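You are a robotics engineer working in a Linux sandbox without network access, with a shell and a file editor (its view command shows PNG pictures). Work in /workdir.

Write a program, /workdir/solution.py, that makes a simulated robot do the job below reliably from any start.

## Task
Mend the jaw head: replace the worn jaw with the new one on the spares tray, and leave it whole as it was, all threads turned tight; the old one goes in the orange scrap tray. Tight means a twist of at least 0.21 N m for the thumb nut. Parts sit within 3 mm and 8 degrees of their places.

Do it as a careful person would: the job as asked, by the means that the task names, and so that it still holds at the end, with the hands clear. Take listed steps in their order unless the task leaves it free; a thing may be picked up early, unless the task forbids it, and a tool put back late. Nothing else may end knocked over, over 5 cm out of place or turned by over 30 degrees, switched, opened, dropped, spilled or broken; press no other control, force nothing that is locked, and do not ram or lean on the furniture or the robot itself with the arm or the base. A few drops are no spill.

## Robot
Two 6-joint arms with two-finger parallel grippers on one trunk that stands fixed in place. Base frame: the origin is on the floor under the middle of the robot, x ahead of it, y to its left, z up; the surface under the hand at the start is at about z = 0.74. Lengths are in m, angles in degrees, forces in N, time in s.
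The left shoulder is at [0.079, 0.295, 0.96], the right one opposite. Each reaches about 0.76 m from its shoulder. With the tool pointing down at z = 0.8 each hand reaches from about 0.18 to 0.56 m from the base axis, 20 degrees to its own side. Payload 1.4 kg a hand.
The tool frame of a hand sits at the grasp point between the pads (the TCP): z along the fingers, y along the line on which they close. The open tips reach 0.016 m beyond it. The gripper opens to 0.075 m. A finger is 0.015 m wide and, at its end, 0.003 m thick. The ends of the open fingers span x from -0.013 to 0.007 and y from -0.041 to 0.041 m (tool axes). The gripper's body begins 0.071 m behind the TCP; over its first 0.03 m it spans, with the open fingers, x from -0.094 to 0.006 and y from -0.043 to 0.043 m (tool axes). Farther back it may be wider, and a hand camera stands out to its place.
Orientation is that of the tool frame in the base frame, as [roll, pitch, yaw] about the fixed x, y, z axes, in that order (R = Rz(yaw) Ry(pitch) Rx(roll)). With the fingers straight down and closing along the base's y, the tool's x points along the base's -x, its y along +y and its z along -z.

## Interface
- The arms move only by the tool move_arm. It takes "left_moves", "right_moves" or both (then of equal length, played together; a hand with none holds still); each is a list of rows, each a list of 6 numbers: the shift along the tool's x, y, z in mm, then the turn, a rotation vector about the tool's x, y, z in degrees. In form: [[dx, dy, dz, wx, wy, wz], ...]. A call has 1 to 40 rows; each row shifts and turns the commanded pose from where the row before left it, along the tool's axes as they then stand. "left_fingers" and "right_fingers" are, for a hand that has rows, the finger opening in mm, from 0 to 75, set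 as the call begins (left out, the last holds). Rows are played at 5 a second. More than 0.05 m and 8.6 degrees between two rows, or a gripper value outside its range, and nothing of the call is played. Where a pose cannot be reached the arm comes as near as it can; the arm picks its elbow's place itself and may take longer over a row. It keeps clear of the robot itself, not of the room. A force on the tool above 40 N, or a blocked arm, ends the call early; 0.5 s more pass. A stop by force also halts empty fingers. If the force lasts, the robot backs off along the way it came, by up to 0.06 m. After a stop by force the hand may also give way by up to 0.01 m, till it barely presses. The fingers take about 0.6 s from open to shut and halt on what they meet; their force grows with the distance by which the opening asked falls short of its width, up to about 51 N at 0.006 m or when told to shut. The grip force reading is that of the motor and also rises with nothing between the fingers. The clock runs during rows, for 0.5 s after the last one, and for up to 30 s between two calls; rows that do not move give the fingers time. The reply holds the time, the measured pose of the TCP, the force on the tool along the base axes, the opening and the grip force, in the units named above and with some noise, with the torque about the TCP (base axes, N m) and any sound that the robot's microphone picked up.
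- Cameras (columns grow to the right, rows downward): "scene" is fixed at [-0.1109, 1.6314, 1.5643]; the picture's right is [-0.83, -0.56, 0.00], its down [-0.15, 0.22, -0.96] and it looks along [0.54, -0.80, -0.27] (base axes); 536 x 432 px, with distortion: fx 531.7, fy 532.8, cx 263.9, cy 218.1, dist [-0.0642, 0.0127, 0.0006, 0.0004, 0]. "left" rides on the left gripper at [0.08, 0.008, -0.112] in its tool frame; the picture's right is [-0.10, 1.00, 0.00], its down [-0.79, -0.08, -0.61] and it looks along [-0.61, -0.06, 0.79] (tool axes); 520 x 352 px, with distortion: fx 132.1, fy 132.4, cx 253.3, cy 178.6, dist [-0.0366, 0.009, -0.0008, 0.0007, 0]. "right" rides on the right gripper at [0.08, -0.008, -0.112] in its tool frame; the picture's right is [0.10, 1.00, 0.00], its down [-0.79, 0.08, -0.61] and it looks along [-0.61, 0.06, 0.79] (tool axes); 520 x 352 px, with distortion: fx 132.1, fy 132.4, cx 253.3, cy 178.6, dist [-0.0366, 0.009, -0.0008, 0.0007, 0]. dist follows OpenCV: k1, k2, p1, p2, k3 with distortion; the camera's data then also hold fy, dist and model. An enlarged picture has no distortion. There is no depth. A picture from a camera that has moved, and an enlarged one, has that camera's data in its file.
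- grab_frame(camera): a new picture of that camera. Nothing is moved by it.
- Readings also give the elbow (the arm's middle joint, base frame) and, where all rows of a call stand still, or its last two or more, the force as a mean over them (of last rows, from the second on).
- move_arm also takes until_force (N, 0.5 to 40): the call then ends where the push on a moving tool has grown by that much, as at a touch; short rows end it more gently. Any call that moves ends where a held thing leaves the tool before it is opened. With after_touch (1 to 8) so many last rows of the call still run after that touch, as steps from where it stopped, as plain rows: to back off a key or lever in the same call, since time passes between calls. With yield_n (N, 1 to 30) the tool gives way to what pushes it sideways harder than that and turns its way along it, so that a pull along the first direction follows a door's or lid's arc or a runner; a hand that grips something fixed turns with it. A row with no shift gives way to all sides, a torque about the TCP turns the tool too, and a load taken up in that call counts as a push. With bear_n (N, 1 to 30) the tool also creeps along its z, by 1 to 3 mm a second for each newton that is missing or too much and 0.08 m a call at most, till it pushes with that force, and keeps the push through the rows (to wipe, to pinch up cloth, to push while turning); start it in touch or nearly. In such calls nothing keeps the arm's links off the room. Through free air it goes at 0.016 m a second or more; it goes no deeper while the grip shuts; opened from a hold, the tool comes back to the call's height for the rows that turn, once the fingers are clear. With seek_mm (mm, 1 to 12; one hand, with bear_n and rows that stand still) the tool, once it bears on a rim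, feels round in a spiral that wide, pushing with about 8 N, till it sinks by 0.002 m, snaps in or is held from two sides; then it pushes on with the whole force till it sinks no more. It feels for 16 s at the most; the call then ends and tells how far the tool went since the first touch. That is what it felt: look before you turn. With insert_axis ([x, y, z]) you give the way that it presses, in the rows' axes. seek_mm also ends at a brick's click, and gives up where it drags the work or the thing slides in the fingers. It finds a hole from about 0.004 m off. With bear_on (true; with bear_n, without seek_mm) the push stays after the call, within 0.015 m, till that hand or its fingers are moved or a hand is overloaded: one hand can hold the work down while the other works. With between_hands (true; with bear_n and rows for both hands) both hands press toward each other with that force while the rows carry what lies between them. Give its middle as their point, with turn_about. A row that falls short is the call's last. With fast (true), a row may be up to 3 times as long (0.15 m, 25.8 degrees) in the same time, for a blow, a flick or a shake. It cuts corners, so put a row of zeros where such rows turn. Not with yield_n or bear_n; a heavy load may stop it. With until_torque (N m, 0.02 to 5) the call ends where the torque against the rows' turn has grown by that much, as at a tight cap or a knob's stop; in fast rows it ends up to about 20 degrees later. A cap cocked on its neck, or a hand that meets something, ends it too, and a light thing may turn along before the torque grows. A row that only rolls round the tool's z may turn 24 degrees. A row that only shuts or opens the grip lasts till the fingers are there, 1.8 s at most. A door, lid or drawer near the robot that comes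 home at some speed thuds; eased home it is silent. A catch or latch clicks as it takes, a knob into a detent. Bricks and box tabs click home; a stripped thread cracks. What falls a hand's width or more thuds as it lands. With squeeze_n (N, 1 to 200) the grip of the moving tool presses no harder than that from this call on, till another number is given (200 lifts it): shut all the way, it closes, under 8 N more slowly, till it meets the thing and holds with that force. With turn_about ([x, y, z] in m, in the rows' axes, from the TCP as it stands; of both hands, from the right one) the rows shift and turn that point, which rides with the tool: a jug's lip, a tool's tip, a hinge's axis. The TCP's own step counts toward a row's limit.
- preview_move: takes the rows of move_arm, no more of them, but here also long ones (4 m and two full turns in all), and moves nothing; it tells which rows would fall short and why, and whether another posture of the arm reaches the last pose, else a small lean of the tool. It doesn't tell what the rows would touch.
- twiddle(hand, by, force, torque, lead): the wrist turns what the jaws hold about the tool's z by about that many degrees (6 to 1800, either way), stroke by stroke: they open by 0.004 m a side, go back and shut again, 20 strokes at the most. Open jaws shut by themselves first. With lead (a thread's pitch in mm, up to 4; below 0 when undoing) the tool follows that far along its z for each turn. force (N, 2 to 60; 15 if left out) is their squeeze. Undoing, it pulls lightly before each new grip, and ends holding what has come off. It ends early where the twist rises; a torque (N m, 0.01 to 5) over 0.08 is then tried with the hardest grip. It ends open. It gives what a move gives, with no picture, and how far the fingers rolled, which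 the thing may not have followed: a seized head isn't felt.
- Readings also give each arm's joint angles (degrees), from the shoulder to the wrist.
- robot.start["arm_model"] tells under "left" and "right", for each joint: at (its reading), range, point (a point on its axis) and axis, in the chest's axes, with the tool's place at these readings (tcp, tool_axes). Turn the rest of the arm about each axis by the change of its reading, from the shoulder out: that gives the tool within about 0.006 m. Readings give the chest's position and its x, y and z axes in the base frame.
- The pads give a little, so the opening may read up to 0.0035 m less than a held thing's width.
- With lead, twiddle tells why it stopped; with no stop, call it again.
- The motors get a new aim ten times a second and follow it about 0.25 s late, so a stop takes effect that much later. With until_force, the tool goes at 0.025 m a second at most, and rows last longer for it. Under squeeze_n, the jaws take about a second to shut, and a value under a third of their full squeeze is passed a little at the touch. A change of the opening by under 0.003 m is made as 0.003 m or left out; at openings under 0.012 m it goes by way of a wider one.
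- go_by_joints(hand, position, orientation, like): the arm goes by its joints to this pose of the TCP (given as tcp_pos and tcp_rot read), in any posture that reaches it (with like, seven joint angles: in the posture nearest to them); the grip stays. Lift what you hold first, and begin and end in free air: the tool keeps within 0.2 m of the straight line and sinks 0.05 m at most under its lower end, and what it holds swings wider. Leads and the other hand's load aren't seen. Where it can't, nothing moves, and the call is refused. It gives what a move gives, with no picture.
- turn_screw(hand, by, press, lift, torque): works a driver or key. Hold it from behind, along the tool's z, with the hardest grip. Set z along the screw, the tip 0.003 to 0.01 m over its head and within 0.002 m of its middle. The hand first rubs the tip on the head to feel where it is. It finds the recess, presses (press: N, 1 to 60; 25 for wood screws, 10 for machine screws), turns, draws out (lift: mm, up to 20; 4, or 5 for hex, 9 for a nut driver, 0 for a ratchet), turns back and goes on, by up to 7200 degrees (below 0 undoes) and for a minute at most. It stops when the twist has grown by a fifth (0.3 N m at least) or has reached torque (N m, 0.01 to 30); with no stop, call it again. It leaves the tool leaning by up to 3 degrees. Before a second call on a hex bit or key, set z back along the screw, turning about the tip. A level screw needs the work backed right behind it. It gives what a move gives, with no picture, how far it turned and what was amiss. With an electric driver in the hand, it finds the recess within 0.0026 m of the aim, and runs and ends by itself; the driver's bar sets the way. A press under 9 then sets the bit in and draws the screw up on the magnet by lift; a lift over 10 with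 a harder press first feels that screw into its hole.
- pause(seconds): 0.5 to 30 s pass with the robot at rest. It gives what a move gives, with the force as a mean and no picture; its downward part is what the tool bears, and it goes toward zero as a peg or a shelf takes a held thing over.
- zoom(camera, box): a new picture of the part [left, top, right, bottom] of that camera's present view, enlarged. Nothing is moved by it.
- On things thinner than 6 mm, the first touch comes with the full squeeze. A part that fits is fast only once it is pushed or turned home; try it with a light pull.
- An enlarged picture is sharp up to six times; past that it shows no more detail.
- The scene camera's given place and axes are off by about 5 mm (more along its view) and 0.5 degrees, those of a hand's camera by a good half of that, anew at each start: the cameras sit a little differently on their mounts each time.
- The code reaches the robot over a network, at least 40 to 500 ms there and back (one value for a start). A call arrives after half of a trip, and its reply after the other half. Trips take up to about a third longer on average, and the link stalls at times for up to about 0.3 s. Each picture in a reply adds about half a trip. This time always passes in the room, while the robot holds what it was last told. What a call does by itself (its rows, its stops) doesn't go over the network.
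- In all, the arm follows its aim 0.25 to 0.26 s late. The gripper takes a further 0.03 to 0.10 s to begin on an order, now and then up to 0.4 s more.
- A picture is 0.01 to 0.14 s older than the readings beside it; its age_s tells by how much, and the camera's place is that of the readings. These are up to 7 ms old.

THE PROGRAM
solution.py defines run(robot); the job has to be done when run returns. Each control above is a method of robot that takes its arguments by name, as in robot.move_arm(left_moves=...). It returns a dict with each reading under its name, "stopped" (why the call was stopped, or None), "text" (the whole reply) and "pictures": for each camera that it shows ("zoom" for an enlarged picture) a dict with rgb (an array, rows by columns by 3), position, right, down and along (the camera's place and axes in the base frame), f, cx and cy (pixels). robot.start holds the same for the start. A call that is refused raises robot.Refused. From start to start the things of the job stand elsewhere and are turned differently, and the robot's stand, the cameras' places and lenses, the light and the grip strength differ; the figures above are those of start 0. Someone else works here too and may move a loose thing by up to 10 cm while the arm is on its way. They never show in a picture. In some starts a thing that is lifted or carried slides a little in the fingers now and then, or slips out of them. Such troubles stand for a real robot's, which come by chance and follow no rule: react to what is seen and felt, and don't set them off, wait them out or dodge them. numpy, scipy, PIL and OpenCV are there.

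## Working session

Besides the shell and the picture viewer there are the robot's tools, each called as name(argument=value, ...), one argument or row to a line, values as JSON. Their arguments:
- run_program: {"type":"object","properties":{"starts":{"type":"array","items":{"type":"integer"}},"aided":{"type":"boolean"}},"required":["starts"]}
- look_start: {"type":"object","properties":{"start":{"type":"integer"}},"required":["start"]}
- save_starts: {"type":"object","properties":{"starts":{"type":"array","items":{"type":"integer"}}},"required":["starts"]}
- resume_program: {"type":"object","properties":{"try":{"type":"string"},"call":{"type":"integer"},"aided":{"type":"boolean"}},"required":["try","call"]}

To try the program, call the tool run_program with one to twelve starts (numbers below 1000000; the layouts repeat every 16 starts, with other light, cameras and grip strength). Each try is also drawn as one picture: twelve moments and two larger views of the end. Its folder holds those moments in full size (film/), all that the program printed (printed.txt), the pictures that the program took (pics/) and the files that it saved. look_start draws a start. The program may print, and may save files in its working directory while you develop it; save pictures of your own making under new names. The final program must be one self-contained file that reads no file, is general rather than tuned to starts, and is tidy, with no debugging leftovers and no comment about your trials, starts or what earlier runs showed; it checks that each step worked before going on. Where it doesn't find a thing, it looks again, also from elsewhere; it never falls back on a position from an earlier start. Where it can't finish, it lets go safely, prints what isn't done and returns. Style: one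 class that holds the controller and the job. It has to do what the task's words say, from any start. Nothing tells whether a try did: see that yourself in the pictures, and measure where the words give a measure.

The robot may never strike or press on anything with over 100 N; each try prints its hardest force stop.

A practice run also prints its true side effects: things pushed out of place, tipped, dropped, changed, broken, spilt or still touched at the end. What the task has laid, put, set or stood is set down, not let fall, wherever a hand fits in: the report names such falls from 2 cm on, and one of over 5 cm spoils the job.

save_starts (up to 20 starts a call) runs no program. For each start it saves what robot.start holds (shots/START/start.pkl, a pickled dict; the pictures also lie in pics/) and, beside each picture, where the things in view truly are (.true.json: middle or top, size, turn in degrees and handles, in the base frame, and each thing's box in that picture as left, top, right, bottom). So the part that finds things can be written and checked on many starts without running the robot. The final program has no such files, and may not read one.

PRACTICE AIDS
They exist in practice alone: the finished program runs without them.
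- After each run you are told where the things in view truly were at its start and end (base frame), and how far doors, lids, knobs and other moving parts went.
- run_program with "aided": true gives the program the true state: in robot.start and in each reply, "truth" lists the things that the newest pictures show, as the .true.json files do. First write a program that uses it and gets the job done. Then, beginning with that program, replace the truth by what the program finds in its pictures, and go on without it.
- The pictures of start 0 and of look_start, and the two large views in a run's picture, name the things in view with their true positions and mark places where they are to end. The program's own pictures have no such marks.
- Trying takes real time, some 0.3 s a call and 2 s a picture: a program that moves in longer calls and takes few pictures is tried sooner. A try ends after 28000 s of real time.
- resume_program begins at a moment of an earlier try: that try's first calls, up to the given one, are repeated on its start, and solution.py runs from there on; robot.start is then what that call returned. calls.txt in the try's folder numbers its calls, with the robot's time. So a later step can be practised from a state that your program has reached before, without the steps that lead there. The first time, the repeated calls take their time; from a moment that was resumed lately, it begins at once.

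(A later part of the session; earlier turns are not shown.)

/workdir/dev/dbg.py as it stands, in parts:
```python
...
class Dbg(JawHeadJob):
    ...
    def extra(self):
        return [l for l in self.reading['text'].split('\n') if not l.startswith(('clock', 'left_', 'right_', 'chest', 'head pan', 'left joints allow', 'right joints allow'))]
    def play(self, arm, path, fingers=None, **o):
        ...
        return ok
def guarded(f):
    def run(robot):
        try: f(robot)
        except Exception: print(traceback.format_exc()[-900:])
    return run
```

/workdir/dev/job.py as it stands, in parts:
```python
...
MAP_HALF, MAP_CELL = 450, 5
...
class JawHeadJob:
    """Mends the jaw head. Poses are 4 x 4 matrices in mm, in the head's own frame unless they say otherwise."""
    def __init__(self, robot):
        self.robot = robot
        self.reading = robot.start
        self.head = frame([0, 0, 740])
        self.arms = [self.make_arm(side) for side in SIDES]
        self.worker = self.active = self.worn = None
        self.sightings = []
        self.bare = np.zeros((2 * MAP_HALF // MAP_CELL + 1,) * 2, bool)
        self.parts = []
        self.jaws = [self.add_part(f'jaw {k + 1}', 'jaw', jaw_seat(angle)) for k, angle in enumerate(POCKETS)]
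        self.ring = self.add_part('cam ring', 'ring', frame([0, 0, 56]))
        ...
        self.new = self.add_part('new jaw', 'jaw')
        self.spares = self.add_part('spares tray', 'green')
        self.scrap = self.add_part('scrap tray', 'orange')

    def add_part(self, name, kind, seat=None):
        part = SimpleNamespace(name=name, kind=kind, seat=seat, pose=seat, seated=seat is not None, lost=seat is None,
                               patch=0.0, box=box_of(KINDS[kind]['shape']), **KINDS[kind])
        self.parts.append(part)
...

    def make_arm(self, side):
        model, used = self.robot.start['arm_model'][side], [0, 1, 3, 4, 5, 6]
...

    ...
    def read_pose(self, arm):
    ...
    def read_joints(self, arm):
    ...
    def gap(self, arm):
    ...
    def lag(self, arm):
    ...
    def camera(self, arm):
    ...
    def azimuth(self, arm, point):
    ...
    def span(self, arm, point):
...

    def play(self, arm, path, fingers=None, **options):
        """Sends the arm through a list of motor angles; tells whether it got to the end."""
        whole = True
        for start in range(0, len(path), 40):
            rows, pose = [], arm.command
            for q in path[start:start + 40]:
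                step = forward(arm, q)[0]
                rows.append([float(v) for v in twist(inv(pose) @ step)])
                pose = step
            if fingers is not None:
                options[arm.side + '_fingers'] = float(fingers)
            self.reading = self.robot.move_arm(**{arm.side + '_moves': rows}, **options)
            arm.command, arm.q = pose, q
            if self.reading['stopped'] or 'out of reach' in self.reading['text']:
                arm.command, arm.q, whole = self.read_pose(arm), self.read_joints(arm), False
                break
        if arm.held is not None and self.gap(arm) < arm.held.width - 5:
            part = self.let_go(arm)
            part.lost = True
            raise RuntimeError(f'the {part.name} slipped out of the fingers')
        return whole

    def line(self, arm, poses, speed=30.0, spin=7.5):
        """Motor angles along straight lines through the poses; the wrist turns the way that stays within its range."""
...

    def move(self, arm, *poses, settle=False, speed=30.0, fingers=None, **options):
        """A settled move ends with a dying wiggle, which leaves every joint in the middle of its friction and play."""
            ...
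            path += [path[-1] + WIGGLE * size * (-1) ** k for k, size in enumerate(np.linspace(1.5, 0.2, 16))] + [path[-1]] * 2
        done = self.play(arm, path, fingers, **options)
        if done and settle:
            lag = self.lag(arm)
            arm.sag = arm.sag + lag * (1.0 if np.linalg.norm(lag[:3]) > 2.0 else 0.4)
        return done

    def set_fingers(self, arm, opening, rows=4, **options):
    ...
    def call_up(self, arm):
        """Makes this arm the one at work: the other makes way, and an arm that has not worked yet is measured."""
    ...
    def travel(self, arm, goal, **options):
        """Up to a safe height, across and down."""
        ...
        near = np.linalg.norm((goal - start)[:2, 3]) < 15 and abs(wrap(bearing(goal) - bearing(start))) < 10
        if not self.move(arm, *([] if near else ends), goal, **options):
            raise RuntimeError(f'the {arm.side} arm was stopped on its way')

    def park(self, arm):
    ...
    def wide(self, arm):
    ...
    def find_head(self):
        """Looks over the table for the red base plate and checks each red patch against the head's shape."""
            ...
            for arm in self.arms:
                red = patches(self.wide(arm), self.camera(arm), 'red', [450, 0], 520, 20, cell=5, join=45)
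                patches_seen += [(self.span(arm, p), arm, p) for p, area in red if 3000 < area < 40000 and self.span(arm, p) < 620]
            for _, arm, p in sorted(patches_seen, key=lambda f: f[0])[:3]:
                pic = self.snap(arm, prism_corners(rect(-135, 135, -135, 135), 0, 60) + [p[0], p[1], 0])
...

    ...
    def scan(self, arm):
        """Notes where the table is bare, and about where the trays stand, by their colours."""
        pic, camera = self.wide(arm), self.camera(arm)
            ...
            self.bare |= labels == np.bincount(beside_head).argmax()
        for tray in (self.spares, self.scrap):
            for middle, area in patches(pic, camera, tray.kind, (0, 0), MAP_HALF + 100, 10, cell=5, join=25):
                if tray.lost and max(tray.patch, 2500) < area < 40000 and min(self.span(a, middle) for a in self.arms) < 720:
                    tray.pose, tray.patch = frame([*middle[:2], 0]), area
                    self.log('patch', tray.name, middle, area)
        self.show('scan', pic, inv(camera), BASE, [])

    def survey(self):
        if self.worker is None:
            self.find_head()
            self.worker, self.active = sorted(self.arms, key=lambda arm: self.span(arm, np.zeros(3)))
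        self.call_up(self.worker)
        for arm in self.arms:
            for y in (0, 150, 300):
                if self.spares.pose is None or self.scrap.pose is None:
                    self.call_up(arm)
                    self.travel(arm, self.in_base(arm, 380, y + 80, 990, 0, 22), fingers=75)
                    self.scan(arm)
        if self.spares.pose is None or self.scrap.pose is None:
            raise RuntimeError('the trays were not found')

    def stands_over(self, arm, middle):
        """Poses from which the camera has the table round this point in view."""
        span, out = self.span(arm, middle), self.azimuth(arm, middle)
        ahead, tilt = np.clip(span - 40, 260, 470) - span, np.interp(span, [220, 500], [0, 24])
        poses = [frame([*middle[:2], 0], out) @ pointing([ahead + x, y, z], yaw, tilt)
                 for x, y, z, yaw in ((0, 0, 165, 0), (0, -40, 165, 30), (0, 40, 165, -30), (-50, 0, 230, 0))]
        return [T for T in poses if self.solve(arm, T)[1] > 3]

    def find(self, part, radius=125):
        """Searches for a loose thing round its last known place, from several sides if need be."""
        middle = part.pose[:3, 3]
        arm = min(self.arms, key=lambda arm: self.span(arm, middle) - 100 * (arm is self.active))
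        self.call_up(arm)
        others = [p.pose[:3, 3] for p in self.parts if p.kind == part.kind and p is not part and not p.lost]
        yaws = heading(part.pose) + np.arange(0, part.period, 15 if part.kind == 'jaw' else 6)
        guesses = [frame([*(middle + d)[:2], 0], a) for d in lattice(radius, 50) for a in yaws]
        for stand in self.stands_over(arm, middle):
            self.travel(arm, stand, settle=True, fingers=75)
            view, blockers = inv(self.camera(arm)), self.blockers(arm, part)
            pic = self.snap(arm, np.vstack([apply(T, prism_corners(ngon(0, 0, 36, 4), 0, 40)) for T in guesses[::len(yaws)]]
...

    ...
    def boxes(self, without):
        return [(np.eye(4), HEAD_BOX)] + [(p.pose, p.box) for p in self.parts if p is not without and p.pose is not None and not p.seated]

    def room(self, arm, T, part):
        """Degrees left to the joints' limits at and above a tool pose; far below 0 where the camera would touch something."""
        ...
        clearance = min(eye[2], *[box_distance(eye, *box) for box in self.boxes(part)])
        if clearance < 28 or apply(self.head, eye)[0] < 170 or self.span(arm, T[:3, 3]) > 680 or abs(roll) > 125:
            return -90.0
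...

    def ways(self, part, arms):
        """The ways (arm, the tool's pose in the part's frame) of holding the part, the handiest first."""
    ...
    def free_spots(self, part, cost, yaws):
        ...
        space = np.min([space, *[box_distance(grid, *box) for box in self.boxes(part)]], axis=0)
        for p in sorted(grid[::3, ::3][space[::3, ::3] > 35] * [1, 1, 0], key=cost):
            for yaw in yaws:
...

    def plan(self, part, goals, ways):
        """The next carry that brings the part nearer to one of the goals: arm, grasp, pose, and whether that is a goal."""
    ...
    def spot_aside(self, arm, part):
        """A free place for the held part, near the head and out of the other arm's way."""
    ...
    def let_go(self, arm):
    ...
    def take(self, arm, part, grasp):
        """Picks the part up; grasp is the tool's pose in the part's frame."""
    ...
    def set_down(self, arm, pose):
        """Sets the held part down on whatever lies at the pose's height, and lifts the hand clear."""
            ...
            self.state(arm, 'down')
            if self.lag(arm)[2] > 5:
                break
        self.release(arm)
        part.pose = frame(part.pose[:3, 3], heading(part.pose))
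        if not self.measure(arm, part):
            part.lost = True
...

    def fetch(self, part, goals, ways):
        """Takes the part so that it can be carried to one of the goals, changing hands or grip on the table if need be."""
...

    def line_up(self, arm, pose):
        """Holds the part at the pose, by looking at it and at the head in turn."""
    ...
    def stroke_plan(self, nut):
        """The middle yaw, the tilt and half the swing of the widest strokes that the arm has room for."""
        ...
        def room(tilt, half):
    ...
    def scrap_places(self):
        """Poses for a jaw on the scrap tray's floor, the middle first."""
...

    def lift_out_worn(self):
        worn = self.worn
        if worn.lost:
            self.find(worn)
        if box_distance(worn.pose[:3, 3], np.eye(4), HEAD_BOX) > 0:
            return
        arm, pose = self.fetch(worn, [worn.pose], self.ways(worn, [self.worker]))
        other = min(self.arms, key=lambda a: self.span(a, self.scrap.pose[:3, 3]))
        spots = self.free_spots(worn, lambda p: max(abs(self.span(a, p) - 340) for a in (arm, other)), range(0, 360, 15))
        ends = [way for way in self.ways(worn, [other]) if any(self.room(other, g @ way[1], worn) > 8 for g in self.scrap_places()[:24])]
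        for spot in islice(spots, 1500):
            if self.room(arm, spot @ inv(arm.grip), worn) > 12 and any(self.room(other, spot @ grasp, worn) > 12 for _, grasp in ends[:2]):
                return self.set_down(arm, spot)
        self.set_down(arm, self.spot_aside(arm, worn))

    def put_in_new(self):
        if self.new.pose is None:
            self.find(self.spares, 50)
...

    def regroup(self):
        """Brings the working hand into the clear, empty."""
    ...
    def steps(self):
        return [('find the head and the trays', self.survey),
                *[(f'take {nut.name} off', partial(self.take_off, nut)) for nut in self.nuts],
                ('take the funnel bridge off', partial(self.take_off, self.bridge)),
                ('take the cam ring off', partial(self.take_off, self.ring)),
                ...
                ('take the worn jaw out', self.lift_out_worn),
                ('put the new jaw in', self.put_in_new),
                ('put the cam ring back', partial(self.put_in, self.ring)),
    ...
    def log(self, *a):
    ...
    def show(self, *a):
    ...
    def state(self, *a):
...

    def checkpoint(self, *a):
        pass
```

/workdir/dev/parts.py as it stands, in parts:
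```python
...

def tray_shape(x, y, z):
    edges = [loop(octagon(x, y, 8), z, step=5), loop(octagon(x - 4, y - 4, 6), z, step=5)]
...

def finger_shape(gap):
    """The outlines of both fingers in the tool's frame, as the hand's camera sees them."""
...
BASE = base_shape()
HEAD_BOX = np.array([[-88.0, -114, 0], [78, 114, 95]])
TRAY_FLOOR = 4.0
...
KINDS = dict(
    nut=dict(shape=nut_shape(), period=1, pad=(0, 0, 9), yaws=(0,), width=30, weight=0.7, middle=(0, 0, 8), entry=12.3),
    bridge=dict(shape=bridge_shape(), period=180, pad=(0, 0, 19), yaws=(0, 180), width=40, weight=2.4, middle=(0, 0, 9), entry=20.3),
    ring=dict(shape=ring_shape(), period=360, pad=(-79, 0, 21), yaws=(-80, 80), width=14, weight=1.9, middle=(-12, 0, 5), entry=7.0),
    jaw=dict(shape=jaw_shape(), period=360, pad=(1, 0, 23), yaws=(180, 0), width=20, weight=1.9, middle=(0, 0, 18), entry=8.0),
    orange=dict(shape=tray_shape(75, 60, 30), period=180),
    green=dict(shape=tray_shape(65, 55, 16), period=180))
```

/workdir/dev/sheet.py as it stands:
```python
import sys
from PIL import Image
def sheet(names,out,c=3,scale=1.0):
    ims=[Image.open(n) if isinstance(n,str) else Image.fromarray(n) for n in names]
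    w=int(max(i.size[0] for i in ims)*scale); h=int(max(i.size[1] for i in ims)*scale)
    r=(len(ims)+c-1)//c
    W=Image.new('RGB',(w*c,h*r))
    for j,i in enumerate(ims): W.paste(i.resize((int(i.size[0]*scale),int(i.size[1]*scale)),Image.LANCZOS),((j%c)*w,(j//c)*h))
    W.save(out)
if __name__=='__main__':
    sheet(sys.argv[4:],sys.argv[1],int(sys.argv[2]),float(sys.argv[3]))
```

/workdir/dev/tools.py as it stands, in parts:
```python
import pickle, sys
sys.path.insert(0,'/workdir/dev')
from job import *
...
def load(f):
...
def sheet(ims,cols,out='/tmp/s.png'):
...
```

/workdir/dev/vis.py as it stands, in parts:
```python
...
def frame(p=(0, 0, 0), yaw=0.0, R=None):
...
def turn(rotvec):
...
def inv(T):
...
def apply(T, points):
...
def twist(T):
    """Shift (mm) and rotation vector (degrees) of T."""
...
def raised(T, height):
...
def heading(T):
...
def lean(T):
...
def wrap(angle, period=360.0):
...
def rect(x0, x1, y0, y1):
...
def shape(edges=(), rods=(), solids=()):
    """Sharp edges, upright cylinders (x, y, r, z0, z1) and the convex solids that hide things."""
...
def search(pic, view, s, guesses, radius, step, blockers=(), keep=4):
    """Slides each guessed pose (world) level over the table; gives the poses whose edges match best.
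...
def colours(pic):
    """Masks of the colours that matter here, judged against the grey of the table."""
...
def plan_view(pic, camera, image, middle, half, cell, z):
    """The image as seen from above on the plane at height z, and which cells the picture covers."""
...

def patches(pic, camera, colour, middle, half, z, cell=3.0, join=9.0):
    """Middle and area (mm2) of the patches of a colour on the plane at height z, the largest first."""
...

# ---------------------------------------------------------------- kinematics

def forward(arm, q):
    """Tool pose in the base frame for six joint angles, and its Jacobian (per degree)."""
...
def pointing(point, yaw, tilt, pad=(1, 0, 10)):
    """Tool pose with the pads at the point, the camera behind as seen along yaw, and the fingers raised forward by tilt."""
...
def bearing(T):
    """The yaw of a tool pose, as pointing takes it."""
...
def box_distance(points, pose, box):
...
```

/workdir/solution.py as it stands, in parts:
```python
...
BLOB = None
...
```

```bash
cd /workdir; grep -h -o -E "(left|right) hand out of reach.*|stopped in row.*" runs/012_start*/log.txt | sort | uniq -c | cut -c1-400; ls runs/012_start14 | head -70 | tr '\n' ' '; python3 dev/sheet.py /tmp/s.png 4 0.9 runs/012_start14/d*found_spares*.jpg runs/012_start14/d*search_new*.jpg runs/012_start14/d*found_new*.jpg runs/012_start14/d*search_scrap*.jpg  runs/012_start3/d*found*.jpg runs/012_start14/bare2.png runs/012_start3/bare2.png
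```

```text
      1 left hand out of reach, approached as far as the arm can: row 21 (row 21: the arm would meet the robot's body; short by 0.004 m and 0.0 degrees)
      2 right hand out of reach, approached as far as the arm can: row 1 (row 1: the arm would meet the robot's body; short by 0.003 m and 0.0 degrees)
      6 right hand out of reach, approached as far as the arm can: row 1 (row 1: the arm would meet the robot's body; short by 0.004 m and 0.0 degrees)
      1 right hand out of reach, approached as far as the arm can: row 1 (row 1: the arm would meet the robot's body; short by 0.009 m and 0.0 degrees) stops so far: 1
      5 right hand out of reach, approached as far as the arm can: row 1 (row 1: the arm would meet the robot's body; short by 0.01 m and 0.0 degrees) stops so far: 1
      1 right hand out of reach, approached as far as the arm can: row 3 (row 3: the arm would meet the robot's body; short by 0.004 m and 1.0 degrees)
      1 stopped in row 1 (right hand): the arm was blocked (arm near the robot's body); the commanded pose is now the measured one
bare.png bare2.png calls.txt ck_1.txt ck_relay.txt ck_trays.txt d001_find.jpg d001_find.pkl d002_head.jpg d002_head.pkl d003_scan.jpg d003_scan.pkl d004_head.jpg d004_head.pkl d005_scan.jpg d005_scan.pkl d006_head.jpg d006_head.pkl d007_scan.jpg d007_scan.pkl d008_head.jpg d008_head.pkl d009_scan.jpg d009_scan.pkl d010_search_spares_tray.jpg d010_search_spares_tray.pkl d011_found_spares_tray.jpg d011_found_spares_tray.pkl d012_search_new_jaw.jpg d012_search_new_jaw.pkl d013_found_new_jaw.jpg d013_found_new_jaw.pkl d014_head.jpg d014_head.pkl d015_scan.jpg d015_scan.pkl d016_head.jpg d016_head.pkl d017_scan.jpg d017_scan.pkl d018_head.jpg d018_head.pkl d019_scan.jpg d019_scan.pkl d020_search_scrap_tray.jpg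 d020_search_scrap_tray.pkl d021_found_scrap_tray.jpg d021_found_scrap_tray.pkl d022_found_scrap_tray.jpg d022_found_scrap_tray.pkl d023_search_scrap_tray.jpg d023_search_scrap_tray.pkl d024_found_scrap_tray.jpg d024_found_scrap_tray.pkl d025_found_scrap_tray.jpg d025_found_scrap_tray.pkl d026_search_scrap_tray.jpg d026_search_scrap_tray.pkl d027_found_scrap_tray.jpg d027_found_scrap_tray.pkl d028_found_scrap_tray.jpg d028_found_scrap_tray.pkl d029_search_scrap_tray.jpg d029_search_scrap_tray.pkl d030_found_scrap_tray.jpg d030_found_scrap_tray.pkl d031_found_scrap_tray.jpg d031_found_scrap_tray.pkl d032_new_jaw.jpg d032_new_jaw.pkl 
```

View /tmp/s.png

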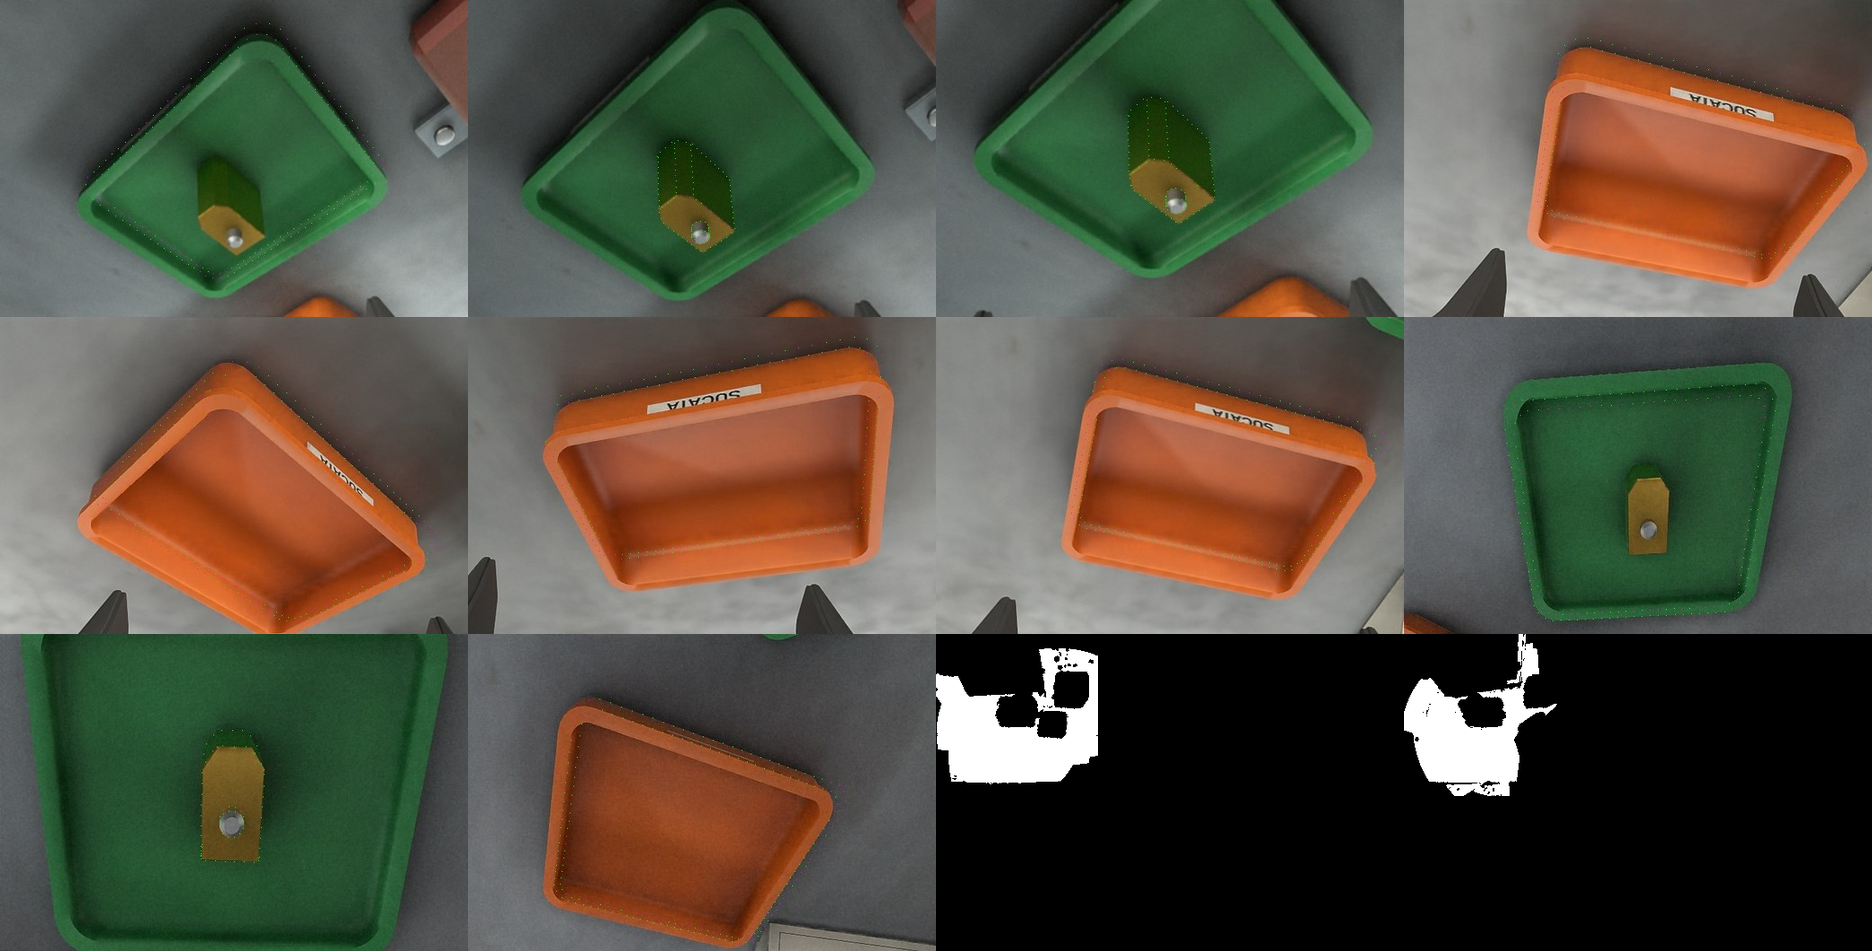

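```bash
cd /workdir; python3 - <<'E'
v=open('dev/vis.py').read()
i=v.index('def patches'); k=v.index('# ---------------------------------------------------------------- kinematics')
v=v[:i]+'''def patches(pic, camera, colour, middle, half, heights, cell, join):
    """The patches of a colour that show at all these heights: pose (x along the longer side), sides and area (mm2)."""
    views = [plan_view(pic, camera, colours(pic)[colour], middle, half, cell, z) for z in heights]
    mask = np.all([(image > 0.5) & seen for image, seen, _ in views], axis=0)
    count, labels = cv2.connectedComponents(cv2.dilate(mask.astype(np.uint8), np.ones((int(join / cell) | 1,) * 2)))
    for k in range(1, count):
        cells = views[0][2][(labels == k) & mask][:, :2].astype(np.float32)
        (x, y), sides, angle = cv2.minAreaRect(cells)
        yield frame([x, y, 0], angle + 90 * (sides[1] > sides[0])), np.sort(sides)[::-1] + cell / 2, len(cells) * cell ** 2

'''+v[k:]
open('dev/vis.py','w').write(v)
E
cat > /tmp/t.py <<'E'
import sys; sys.path.insert(0,'/workdir/dev')
from tools import *
import glob
for s in (1,3,4,14):
    for f in sorted(glob.glob(f'/workdir/runs/012_start{s}/d*scan.pkl')):
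        d=load(f); out=[]
        for c,h in (('green',15),('orange',29)):
            for T,sd,a in patches(d['pic'],inv(d['T']),c,(0,0),550,(1,h),3,24):
                if a>1500: out.append((c[0],*T[:2,3].round().astype(int).tolist(),int(wrap(heading(T),180)),*sd.round().astype(int).tolist(),a))
        print(s,f[-13:-9],out)
E
python3 /tmp/t.py
```

```text
1 d003 [('g', -112, -314, -53, 134, 117, 12375), ('o', 114, -302, -90, 142, 118, 13815)]
1 d005 [('o', 116, -289, -90, 122, 116, 8415)]
1 d007 [('g', -113, -313, -52, 134, 118, 11502), ('o', 116, -302, -84, 149, 110, 12798)]
1 d009 [('g', -113, -314, -54, 132, 115, 12447)]
1 d011 [('g', -80, -283, -43, 138, 54, 5571), ('o', 118, -302, -90, 142, 112, 6858)]
1 d013 [('o', 119, -267, -2, 118, 80, 4491)]
1 d015 [('g', -110, -312, -54, 133, 116, 12528), ('o', 148, -307, 87, 128, 38, 3492)]
3 d003 []
3 d005 []
3 d007 [('g', -28, -259, -63, 114, 31, 2115), ('o', 116, -302, -90, 148, 115, 15471)]
3 d009 [('o', 118, -259, 0, 118, 62, 6075)]
4 d003 [('g', -42, -312, 70, 136, 120, 13176), ('o', 113, -302, -90, 142, 122, 15552)]
4 d005 [('o', 126, -238, -22, 124, 45, 3339)]
4 d007 [('g', -45, -312, 70, 138, 122, 12384), ('o', 121, -302, -85, 149, 116, 13275)]
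4 d009 [('g', -42, -312, 69, 135, 120, 12699), ('o', 114, -302, -90, 142, 118, 11304)]
4 d020 [('g', -41, -308, 69, 139, 117, 14031), ('o', 141, -316, 62, 168, 95, 5481)]
4 d022 [('g', -33, -280, -18, 120, 82, 7659), ('o', 116, -292, -90, 128, 116, 5904)]
4 d024 [('g', -41, -310, 68, 132, 110, 8073)]
14 d003 [('g', -58, -203, 84, 136, 120, 13707), ('o', 116, -302, -90, 142, 116, 12627)]
14 d005 [('g', -5, -167, -65, 85, 36, 1701), ('o', 118, -292, -90, 122, 118, 9495)]
14 d007 [('g', -59, -201, 84, 135, 121, 10143), ('o', 114, -304, -86, 142, 110, 12492)]
14 d009 [('g', -57, -202, 85, 135, 120, 12924)]
14 d015 [('g', -57, -199, 84, 140, 119, 14346), ('o', 116, -301, -90, 146, 116, 8640)]
14 d017 [('g', -57, -197, 85, 137, 120, 12645), ('o', 119, -274, -1, 118, 95, 5535)]
14 d019 [('g', -56, -200, 84, 136, 112, 12609), ('o', 113, -301, -90, 140, 110, 6624)]
```

```bash
cd /workdir; python3 - <<'E'
p=open('dev/parts.py').read()
i=p.index('def tray_shape'); k=p.index('def finger_shape')
p=p[:i]+p[k:]
p=p.replace('''entry=8.0),
    orange=dict(shape=tray_shape(75, 60, 30), period=180),
    green=dict(shape=tray_shape(65, 55, 16), period=180))''','entry=8.0))')
open('dev/parts.py','w').write(p)

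j=open('dev/job.py').read()
def rep(a,b):
    global j
    assert j.count(a)==1,(j.count(a),a)
    j=j.replace(a,b)
def between(a,b,new):
    global j
    i=j.index(a); k=j.index(b,i); j=j[:i]+new+j[k:]
rep('''        self.spares = self.add_part('spares tray', 'green')
        self.scrap = self.add_part('scrap tray', 'orange')
''','''        self.spares = self.make_tray('spares tray', 'green', 135, 117, 16)
        self.scrap = self.make_tray('scrap tray', 'orange', 146, 116, 30)
''')
rep('''patch=0.0, box=box_of''','box=box_of')
rep('''    def make_arm(self, side):''','''    def make_tray(self, name, colour, length, width, height):
        box = np.array([[-length / 2, -width / 2, 0], [length / 2, width / 2, height]])
        return SimpleNamespace(name=name, colour=colour, box=box, pose=None, whole=False, area=2500.0)

    def make_arm(self, side):''')
between('''    def play(self''','''    def line(self''','''    def play(self, arm, path, fingers=None, **options):
        """Sends the arm through a list of motor angles."""
        if fingers is not None:
            options[arm.side + '_fingers'] = float(fingers)
        for start in range(0, len(path), 40):
            rows, pose = [], arm.command
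            for q in path[start:start + 40]:
                step = forward(arm, q)[0]
                rows.append([float(v) for v in twist(inv(pose) @ step)])
                pose = step
            self.reading = self.robot.move_arm(**{arm.side + '_moves': rows}, **options)
            stopped = self.reading['stopped'] or 'out of reach' in self.reading['text']
            arm.command, arm.q = (self.read_pose(arm), self.read_joints(arm)) if stopped else (pose, q)
            self.noted(arm)
            if arm.held is not None and self.gap(arm) < arm.held.width - 5:
                part = self.let_go(arm)
                part.lost = True
                raise RuntimeError(f'the {part.name} slipped out of the fingers')
            if stopped:
                raise RuntimeError(f'the {arm.side} arm was stopped on its way')

''')
rep('''        done = self.play(arm, path, fingers, **options)
        if done and settle:''','''        self.play(arm, path, fingers, **options)
        if settle:''')
rep('''2.0 else 0.4)
        return done
''','''2.0 else 0.4)
''')
rep('''        if not self.move(arm, *([] if near else ends), goal, **options):
            raise RuntimeError(f'the {arm.side} arm was stopped on its way')
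''','''        self.move(arm, *([] if near else ends), goal, **options)
''')
rep('''                red = patches(self.wide(arm), self.camera(arm), 'red', [450, 0], 520, 20, cell=5, join=45)
                patches_seen += [(self.span(arm, p), arm, p) for p, area in red if 3000 < area < 40000 and self.span(arm, p) < 620]
''','''                for pose, _, area in patches(self.wide(arm), self.camera(arm), 'red', [450, 0], 520, [20], 5, 45):
                    if 3000 < area < 40000 and self.span(arm, pose[:3, 3]) < 620:
                        patches_seen.append((self.span(arm, pose[:3, 3]), arm, pose[:3, 3]))
''')
between('''        for tray in (self.spares, self.scrap):
            for middle, area''','''    def stands_over''','''        for tray in (self.spares, self.scrap):
            for pose, sides, area in patches(pic, camera, tray.colour, (0, 0), MAP_HALF + 120, [1, tray.box[1, 2] - 1], 3, 24):
                whole = np.abs(sides - 2 * tray.box[1, :2]).max() < 9 and area > 6000
                if min(self.span(a, pose[:3, 3]) for a in self.arms) < 750 and (whole or not tray.whole and tray.area < area < 20000):
                    tray.pose, tray.whole, tray.area = pose, whole, area
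                    self.log('patch', tray.name, twist(pose), sides, whole)
        self.show('scan', pic, inv(camera), BASE, [])

    def survey(self):
        if self.worker is None:
            self.find_head()
            self.worker, self.active = sorted(self.arms, key=lambda arm: self.span(arm, np.zeros(3)))
        self.call_up(self.worker)
        for tray in (self.spares, self.scrap):
            if not tray.whole:
                self.find_tray(tray)

    def nearest_arm(self, point):
        arm = min(self.arms, key=lambda arm: self.span(arm, point) - 100 * (arm is self.active))
        self.call_up(arm)
        return arm

    def find_tray(self, tray):
        """Looks for a tray where it was last seen, and else all over the table."""
        places = [] if tray.pose is None else [tray.pose[:3, 3]]
        tray.whole, tray.area = False, 2500.0
        for place in places + [apply(inv(self.head), [480, y, 740]) for y in (-150, -400, 150, 400)] + places:
            arm = self.nearest_arm(place)
            for stand in self.stands_over(arm, place)[:3 if tray.pose is not None else 1]:
                self.travel(arm, stand, fingers=75)
                self.scan(arm)
                if tray.whole:
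                    return
        raise RuntimeError(f'the {tray.name} was not found')

    def find_new_jaw(self):
        self.find_tray(self.spares)
        self.new.pose = raised(self.spares.pose, TRAY_FLOOR)
        self.find(self.new)

''')
rep('''and about where the trays stand, by their colours.''','''and where the trays stand, by their colours.''')
rep('''        arm = min(self.arms, key=lambda arm: self.span(arm, middle) - 100 * (arm is self.active))
        self.call_up(arm)
        others''','''        arm = self.nearest_arm(middle)
        others''')
rep('''        return [(np.eye(4), HEAD_BOX)] + [(p.pose, p.box) for p in self.parts if p is not without and p.pose is not None and not p.seated]
''','''        things = [self.spares, self.scrap] + [p for p in self.parts if p is not without and not p.seated]
        return [(np.eye(4), HEAD_BOX)] + [(t.pose, t.box) for t in things if t.pose is not None]
''')
rep('''        if clearance < 28 or apply(self.head, eye)[0] < 170 or self.span(arm, T[:3, 3]) > 680 or abs(roll) > 125:''',
'''        by_trunk = apply(self.head, eye)[0] < 170 or apply(self.head, T[:3, 3])[0] < 240
        if clearance < 28 or by_trunk or self.span(arm, T[:3, 3]) > 680 or abs(roll) > 125:''')
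rep('''        for p in sorted(grid[::3, ::3][space[::3, ::3] > 35] * [1, 1, 0], key=cost):''','''        usable = (space > 35) & (apply(self.head, grid)[..., 0] > 280)
        for p in sorted(grid[::3, ::3][usable[::3, ::3]] * [1, 1, 0], key=cost):''')
rep('''            if self.lag(arm)[2] > 5:
                break
''','''            if self.lag(arm)[2] > 5:
                break
        else:
            raise RuntimeError(f'the {part.name} does not come to stand')
''')
between('''    def fetch(self''','''    def line_up''','''    def pick_for(self, part, goals, ways):
        """Takes the part for its next carry toward one of the goals; gives the arm, the pose and whether that is a goal."""
        if part.lost:
            self.find(part)
        if part.kind == 'nut':
            part.pose = frame(part.pose[:3, 3], self.azimuth(self.worker, part.pose[:3, 3]))
        arm, grasp, pose, last = self.plan(part, goals, ways)
        self.log('plan', part.name, arm.side, bearing(grasp), lean(grasp @ turn([180, 0, 0])), twist(pose), last)
        self.take(arm, part, grasp)
        return arm, pose, last

    def fetch(self, part, goals, ways):
        """Takes the part so that it can be carried to one of the goals, changing hands or grip on the table if need be."""
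        for _ in range(4):
            arm, pose, last = self.pick_for(part, goals, ways)
            if last:
                return arm, pose
            self.set_down(arm, pose)
        raise RuntimeError(f'the {part.name} could not be brought within reach')

''')
between('''    def lift_out_worn''','''    def regroup''','''    def lift_out_worn(self):
        if self.worn.lost or box_distance(self.worn.pose[:3, 3], np.eye(4), HEAD_BOX) == 0:
            arm, pose, _ = self.pick_for(self.worn, self.scrap_places(), self.ways(self.worn, self.arms))
            self.set_down(arm, pose)

    def in_scrap_tray(self):
        return not self.worn.lost and box_distance(raised(self.worn.pose, 8)[:3, 3], self.scrap.pose, self.scrap.box * [0.8, 0.8, 1]) == 0

    def scrap_worn(self):
        for _ in range(3):
            self.find_tray(self.scrap)
            if self.in_scrap_tray():
                return
            self.set_down(*self.fetch(self.worn, self.scrap_places(), self.ways(self.worn, self.arms)))
        raise RuntimeError('the worn jaw is not in the scrap tray')

''')
rep('''        return [('find the head and the trays', self.survey),
''','''        return [('find the head and the trays', self.survey),
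                ('find the new jaw', self.find_new_jaw),
''')
rep("('put the new jaw in', self.put_in_new)","('put the new jaw in', partial(self.put_in, self.new))")
rep('''    def checkpoint(self, *a):''','''    def noted(self, *a):
        pass

    def checkpoint(self, *a):''')
open('dev/job.py','w').write(j)
d=open('dev/dbg.py').read()
i=d.index('    def play(self'); k=d.index('def guarded')
d=d[:i]+'''    def noted(self, arm):
        if self.extra(): self.state(arm, 'NOTE')
'''+d[k:]
d=d.replace("'right joints allow'","'right joints allow', 'stops so far'")
open('dev/dbg.py','w').write(d)
E
cat > dev/full.py <<'E'
@guarded
def run(robot):
    Dbg(robot, BLOB).run(FIRST)
E
cat > dev/build.py <<'E'
import sys,re
def body(f): return re.sub(r'^from (vis|parts|job) import \*\n','',open('/workdir/dev/'+f).read(),flags=re.M)
blob='None'; first=0
if len(sys.argv)>2:
    n,b=open(sys.argv[2]).read().split(); blob=repr(b); print('resume at call',n)
    m=re.search(r'ck_(\d+)\.txt',sys.argv[2]); first=int(m.group(1)) if m else 0
src=body('vis.py')+body('parts.py')+body('job.py')+'\n'+body('dbg.py')+'\nBLOB = '+blob+'\nFIRST = %d\n'%first+open(sys.argv[1]).read()
open('/workdir/solution.py','w').write(src); compile(src,'solution.py','exec')
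E
cat > dev/plansim.py <<'E'
"""offline check of the planner on a survey checkpoint"""
import sys,os; sys.path.insert(0,'/workdir/dev'); os.chdir('/tmp')
from tools import *
import job, base64, zlib, time
exec(open('/workdir/dev/dbg.py').read())
def sim(ck, out):
    n,d=pickle.loads(zlib.decompress(base64.b64decode(open(ck).read().split()[1])))
    j=JawHeadJob.__new__(JawHeadJob); j.__dict__.update(d)
    for name,args in (('spares',('green',135,117,16)),('scrap',('orange',146,116,30))):
        t=j.make_tray(name,*args); t.pose=getattr(j,name).pose; setattr(j,name,t)
    j.scrap.pose=frame([115,-300,0],90)
    j.parts=[p for p in j.parts if p.kind in KINDS]
    for p in j.parts: p.__dict__.update(KINDS[p.kind])
    j.worn=j.jaws[2]; j.new.seat=j.worn.seat; W=j.worker; cams=[]
    def carry(part,goals,ways):
        t=time.time(); arm,grasp,pose,last=j.plan(part,goals,ways)
        print(part.name,arm.side,'yaw',round(bearing(grasp)),'tilt',round(lean(grasp@turn([180,0,0]))),'to',twist(pose)[[0,1,5]].round(),'base',apply(j.head,pose[:3,3])[:2].round(),last,'room',round(j.room(arm,part.pose@grasp,part)),round(j.room(arm,pose@grasp,part)),'t',round(time.time()-t,1))
        return arm,grasp,pose,last
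    for part in (*j.nuts,j.bridge,j.ring):
        if part.kind=='nut':
            out_,tilt,half=j.stroke_plan(part); print(tilt,half); part.pose=frame(part.pose[:3,3],out_+half); grasp=pointing([0,0,11.5],0,tilt)
        else: _,grasp,_,_=carry(part,[part.pose],j.ways(part,[W]))
        W.grip=inv(grasp); part.seated=False; t=time.time(); part.pose=j.spot_aside(W,part); print('   aside',twist(part.pose)[[0,1,5]].round(),'base',apply(j.head,part.pose[:3,3])[:2].round(),round(time.time()-t,1))
    _,_,j.worn.pose,_=carry(j.worn,j.scrap_places(),j.ways(j.worn,j.arms)); j.worn.seated=False
    _,_,j.new.pose,last=carry(j.new,[j.new.seat],j.ways(j.new,[W]))
    img=Image.fromarray(cv2.resize((j.bare[::-1,::-1]*120).astype(np.uint8),None,fx=3,fy=3,interpolation=cv2.INTER_NEAREST)).convert('RGB'); dr=ImageDraw.Draw(img)
    px=lambda P:[((450-y)*.6,(450-x)*.6) for x,y,*_ in P]
    for T,b in j.boxes(None): dr.polygon(px(apply(T,np.c_[rect(b[0,0],b[1,0],b[0,1],b[1,1]),np.zeros(4)])),outline='yellow')
    for p in j.parts: dr.point(px(apply(p.pose,p.shape['edges'][:,:3])),fill='cyan')
    dr.line(px(apply(inv(j.head),[[130,-500,0],[130,500,0]])),fill='red')
    for a in j.arms: (u,v),=px([apply(inv(j.head),a.points[0])]); dr.ellipse([u-5,v-5,u+5,v+5],fill='red')
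    out.append(img)
    for part in (j.new,j.ring,j.bridge): carry(part,[part.seat],j.ways(part,[W])); part.seated=True
    carry(j.worn,j.scrap_places(),j.ways(j.worn,j.arms))
out=[]
for ck in sys.argv[1:]:
    print('==',ck)
    try: sim('/workdir/'+ck,out)
    except RuntimeError as e: print('FAIL',e)
sheet(out,4)
E
python3 dev/plansim.py runs/012_start{1,3,4,14}/ck_trays.txt
```

```text
== runs/012_start1/ck_trays.txt
20 60
   aside [-135.   60.   32.] base [387. 198.] 0.0
10 85
   aside [  0. 165.  12.] base [519. 307.] 0.0
funnel bridge left yaw 0 tilt 20 to [0. 0. 0.] base [524. 142.] True room 39 39 t 0.0
   aside [-135.  150.  -60.] base [385. 288.] 0.0
cam ring left yaw -80 tilt 20 to [0. 0. 0.] base [524. 142.] True room 39 39 t 0.0
   aside [  0. 270.   0.] base [516. 412.] 0.0
jaw 3 right yaw 180 tilt 36 to [ 115. -300.  165.] base [ 648. -154.] True room 42 33 t 18.1
new jaw right yaw 0 tilt 20 to [-240. -135.   30.] base [289.  -0.] False room 53 52 t 0.3
new jaw left yaw 180 tilt 20 to [ -21.  -21. -135.] base [504. 120.] True room 19 23 t 0.0
cam ring left yaw -80 tilt 20 to [0. 0. 0.] base [524. 142.] True room 21 39 t 0.0
funnel bridge left yaw 0 tilt 20 to [0. 0. 0.] base [524. 142.] True room 46 39 t 0.0
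jaw 3 right yaw 180 tilt 36 to [ 115. -300.  165.] base [ 648. -154.] True room 33 33 t 17.8
== runs/012_start3/ck_trays.txt
10 85
   aside [   0. -165.  135.] base [ 414. -326.] 0.0
25 55
   aside [-135.  -15.   85.] base [ 425. -125.] 0.1
funnel bridge right yaw 0 tilt 20 to [0. 0. 0.] base [ 531. -210.] True room 29 29 t 0.1
   aside [-180.  120.   30.] base [488.   3.] 1.6
cam ring right yaw 80 tilt 20 to [0. 0. 0.] base [ 531. -210.] True room 47 47 t 0.0
   aside [-195. -105.   30.] base [ 319. -146.] 1.0
jaw 3 right yaw 180 tilt 20 to [ 115. -300.  105.] base [ 400. -503.] True room 46 26 t 0.7
new jaw right yaw 0 tilt 12 to [-285.  -45.   15.] base [297. -40.] False room 28 35 t 0.1
new jaw right yaw 180 tilt 12 to [ -21.  -21. -135.] base [ 501. -210.] True room 16 33 t 0.0
cam ring right yaw 80 tilt 20 to [0. 0. 0.] base [ 531. -210.] True room 26 47 t 0.0
funnel bridge right yaw 0 tilt 20 to [0. 0. 0.] base [ 531. -210.] True room 19 29 t 0.1
jaw 3 right yaw 180 tilt 20 to [ 115. -300.  105.] base [ 400. -503.] True room 26 26 t 0.5
== runs/012_start4/ck_trays.txt
15 72
   aside [-135.    0.   55.] base [387. 231.] 0.0
10 85
   aside [-135.   75.   85.] base [387. 306.] 0.0
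funnel bridge left yaw 0 tilt 20 to [0. 0. 0.] base [522. 231.] True room 44 44 t 0.0
   aside [-75. 180. -60.] base [446. 411.] 0.1
cam ring left yaw -80 tilt 20 to [0. 0. 0.] base [522. 231.] True room 36 36 t 0.0
   aside [-180.  -90.    0.] base [342. 141.] 0.0
jaw 3 left yaw 180 tilt 43 to [  85. -300.  150.] base [607. -69.] True room 49 14 t 33.0
new jaw right yaw 0 tilt 20 to [-240. -225.   30.] base [282.   6.] False room 34 52 t 0.1
new jaw left yaw 180 tilt 20 to [ -21.  -21. -135.] base [501. 210.] True room 18 34 t 0.0
cam ring left yaw -80 tilt 20 to [0. 0. 0.] base [522. 231.] True room 30 36 t 0.0
funnel bridge left yaw 0 tilt 20 to [0. 0. 0.] base [522. 231.] True room 32 44 t 0.0
jaw 3 left yaw 180 tilt 43 to [  85. -300.  150.] base [607. -69.] True room 14 14 t 32.1
== runs/012_start14/ck_trays.txt
25 55
   aside [-135.   75.   28.] base [398. 196.] 0.0
15 72
   aside [  0. 165.  -0.] base [535. 283.] 0.0
funnel bridge left yaw 0 tilt 20 to [0. 0. 0.] base [531. 118.] True room 36 36 t 0.0
   aside [-150.  150.  -60.] base [384. 271.] 0.0
cam ring left yaw -80 tilt 20 to [0. 0. 0.] base [531. 118.] True room 37 37 t 0.0
   aside [  0. 270.   0.] base [537. 388.] 0.0
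jaw 3 right yaw 180 tilt 36 to [ 115. -300.  150.] base [ 640. -185.] True room 50 29 t 16.2
new jaw right yaw 0 tilt 20 to [-240. -120.   30.] base [289.   3.] False room 40 52 t 0.1
new jaw left yaw 180 tilt 20 to [ -21.  -21. -135.] base [509.  97.] True room 16 20 t 0.0
cam ring left yaw -80 tilt 20 to [0. 0. 0.] base [531. 118.] True room 21 37 t 0.0
funnel bridge left yaw 0 tilt 20 to [0. 0. 0.] base [531. 118.] True room 46 36 t 0.0
jaw 3 right yaw 180 tilt 36 to [ 115. -300.  150.] base [ 640. -185.] True room 29 29 t 16.0
```

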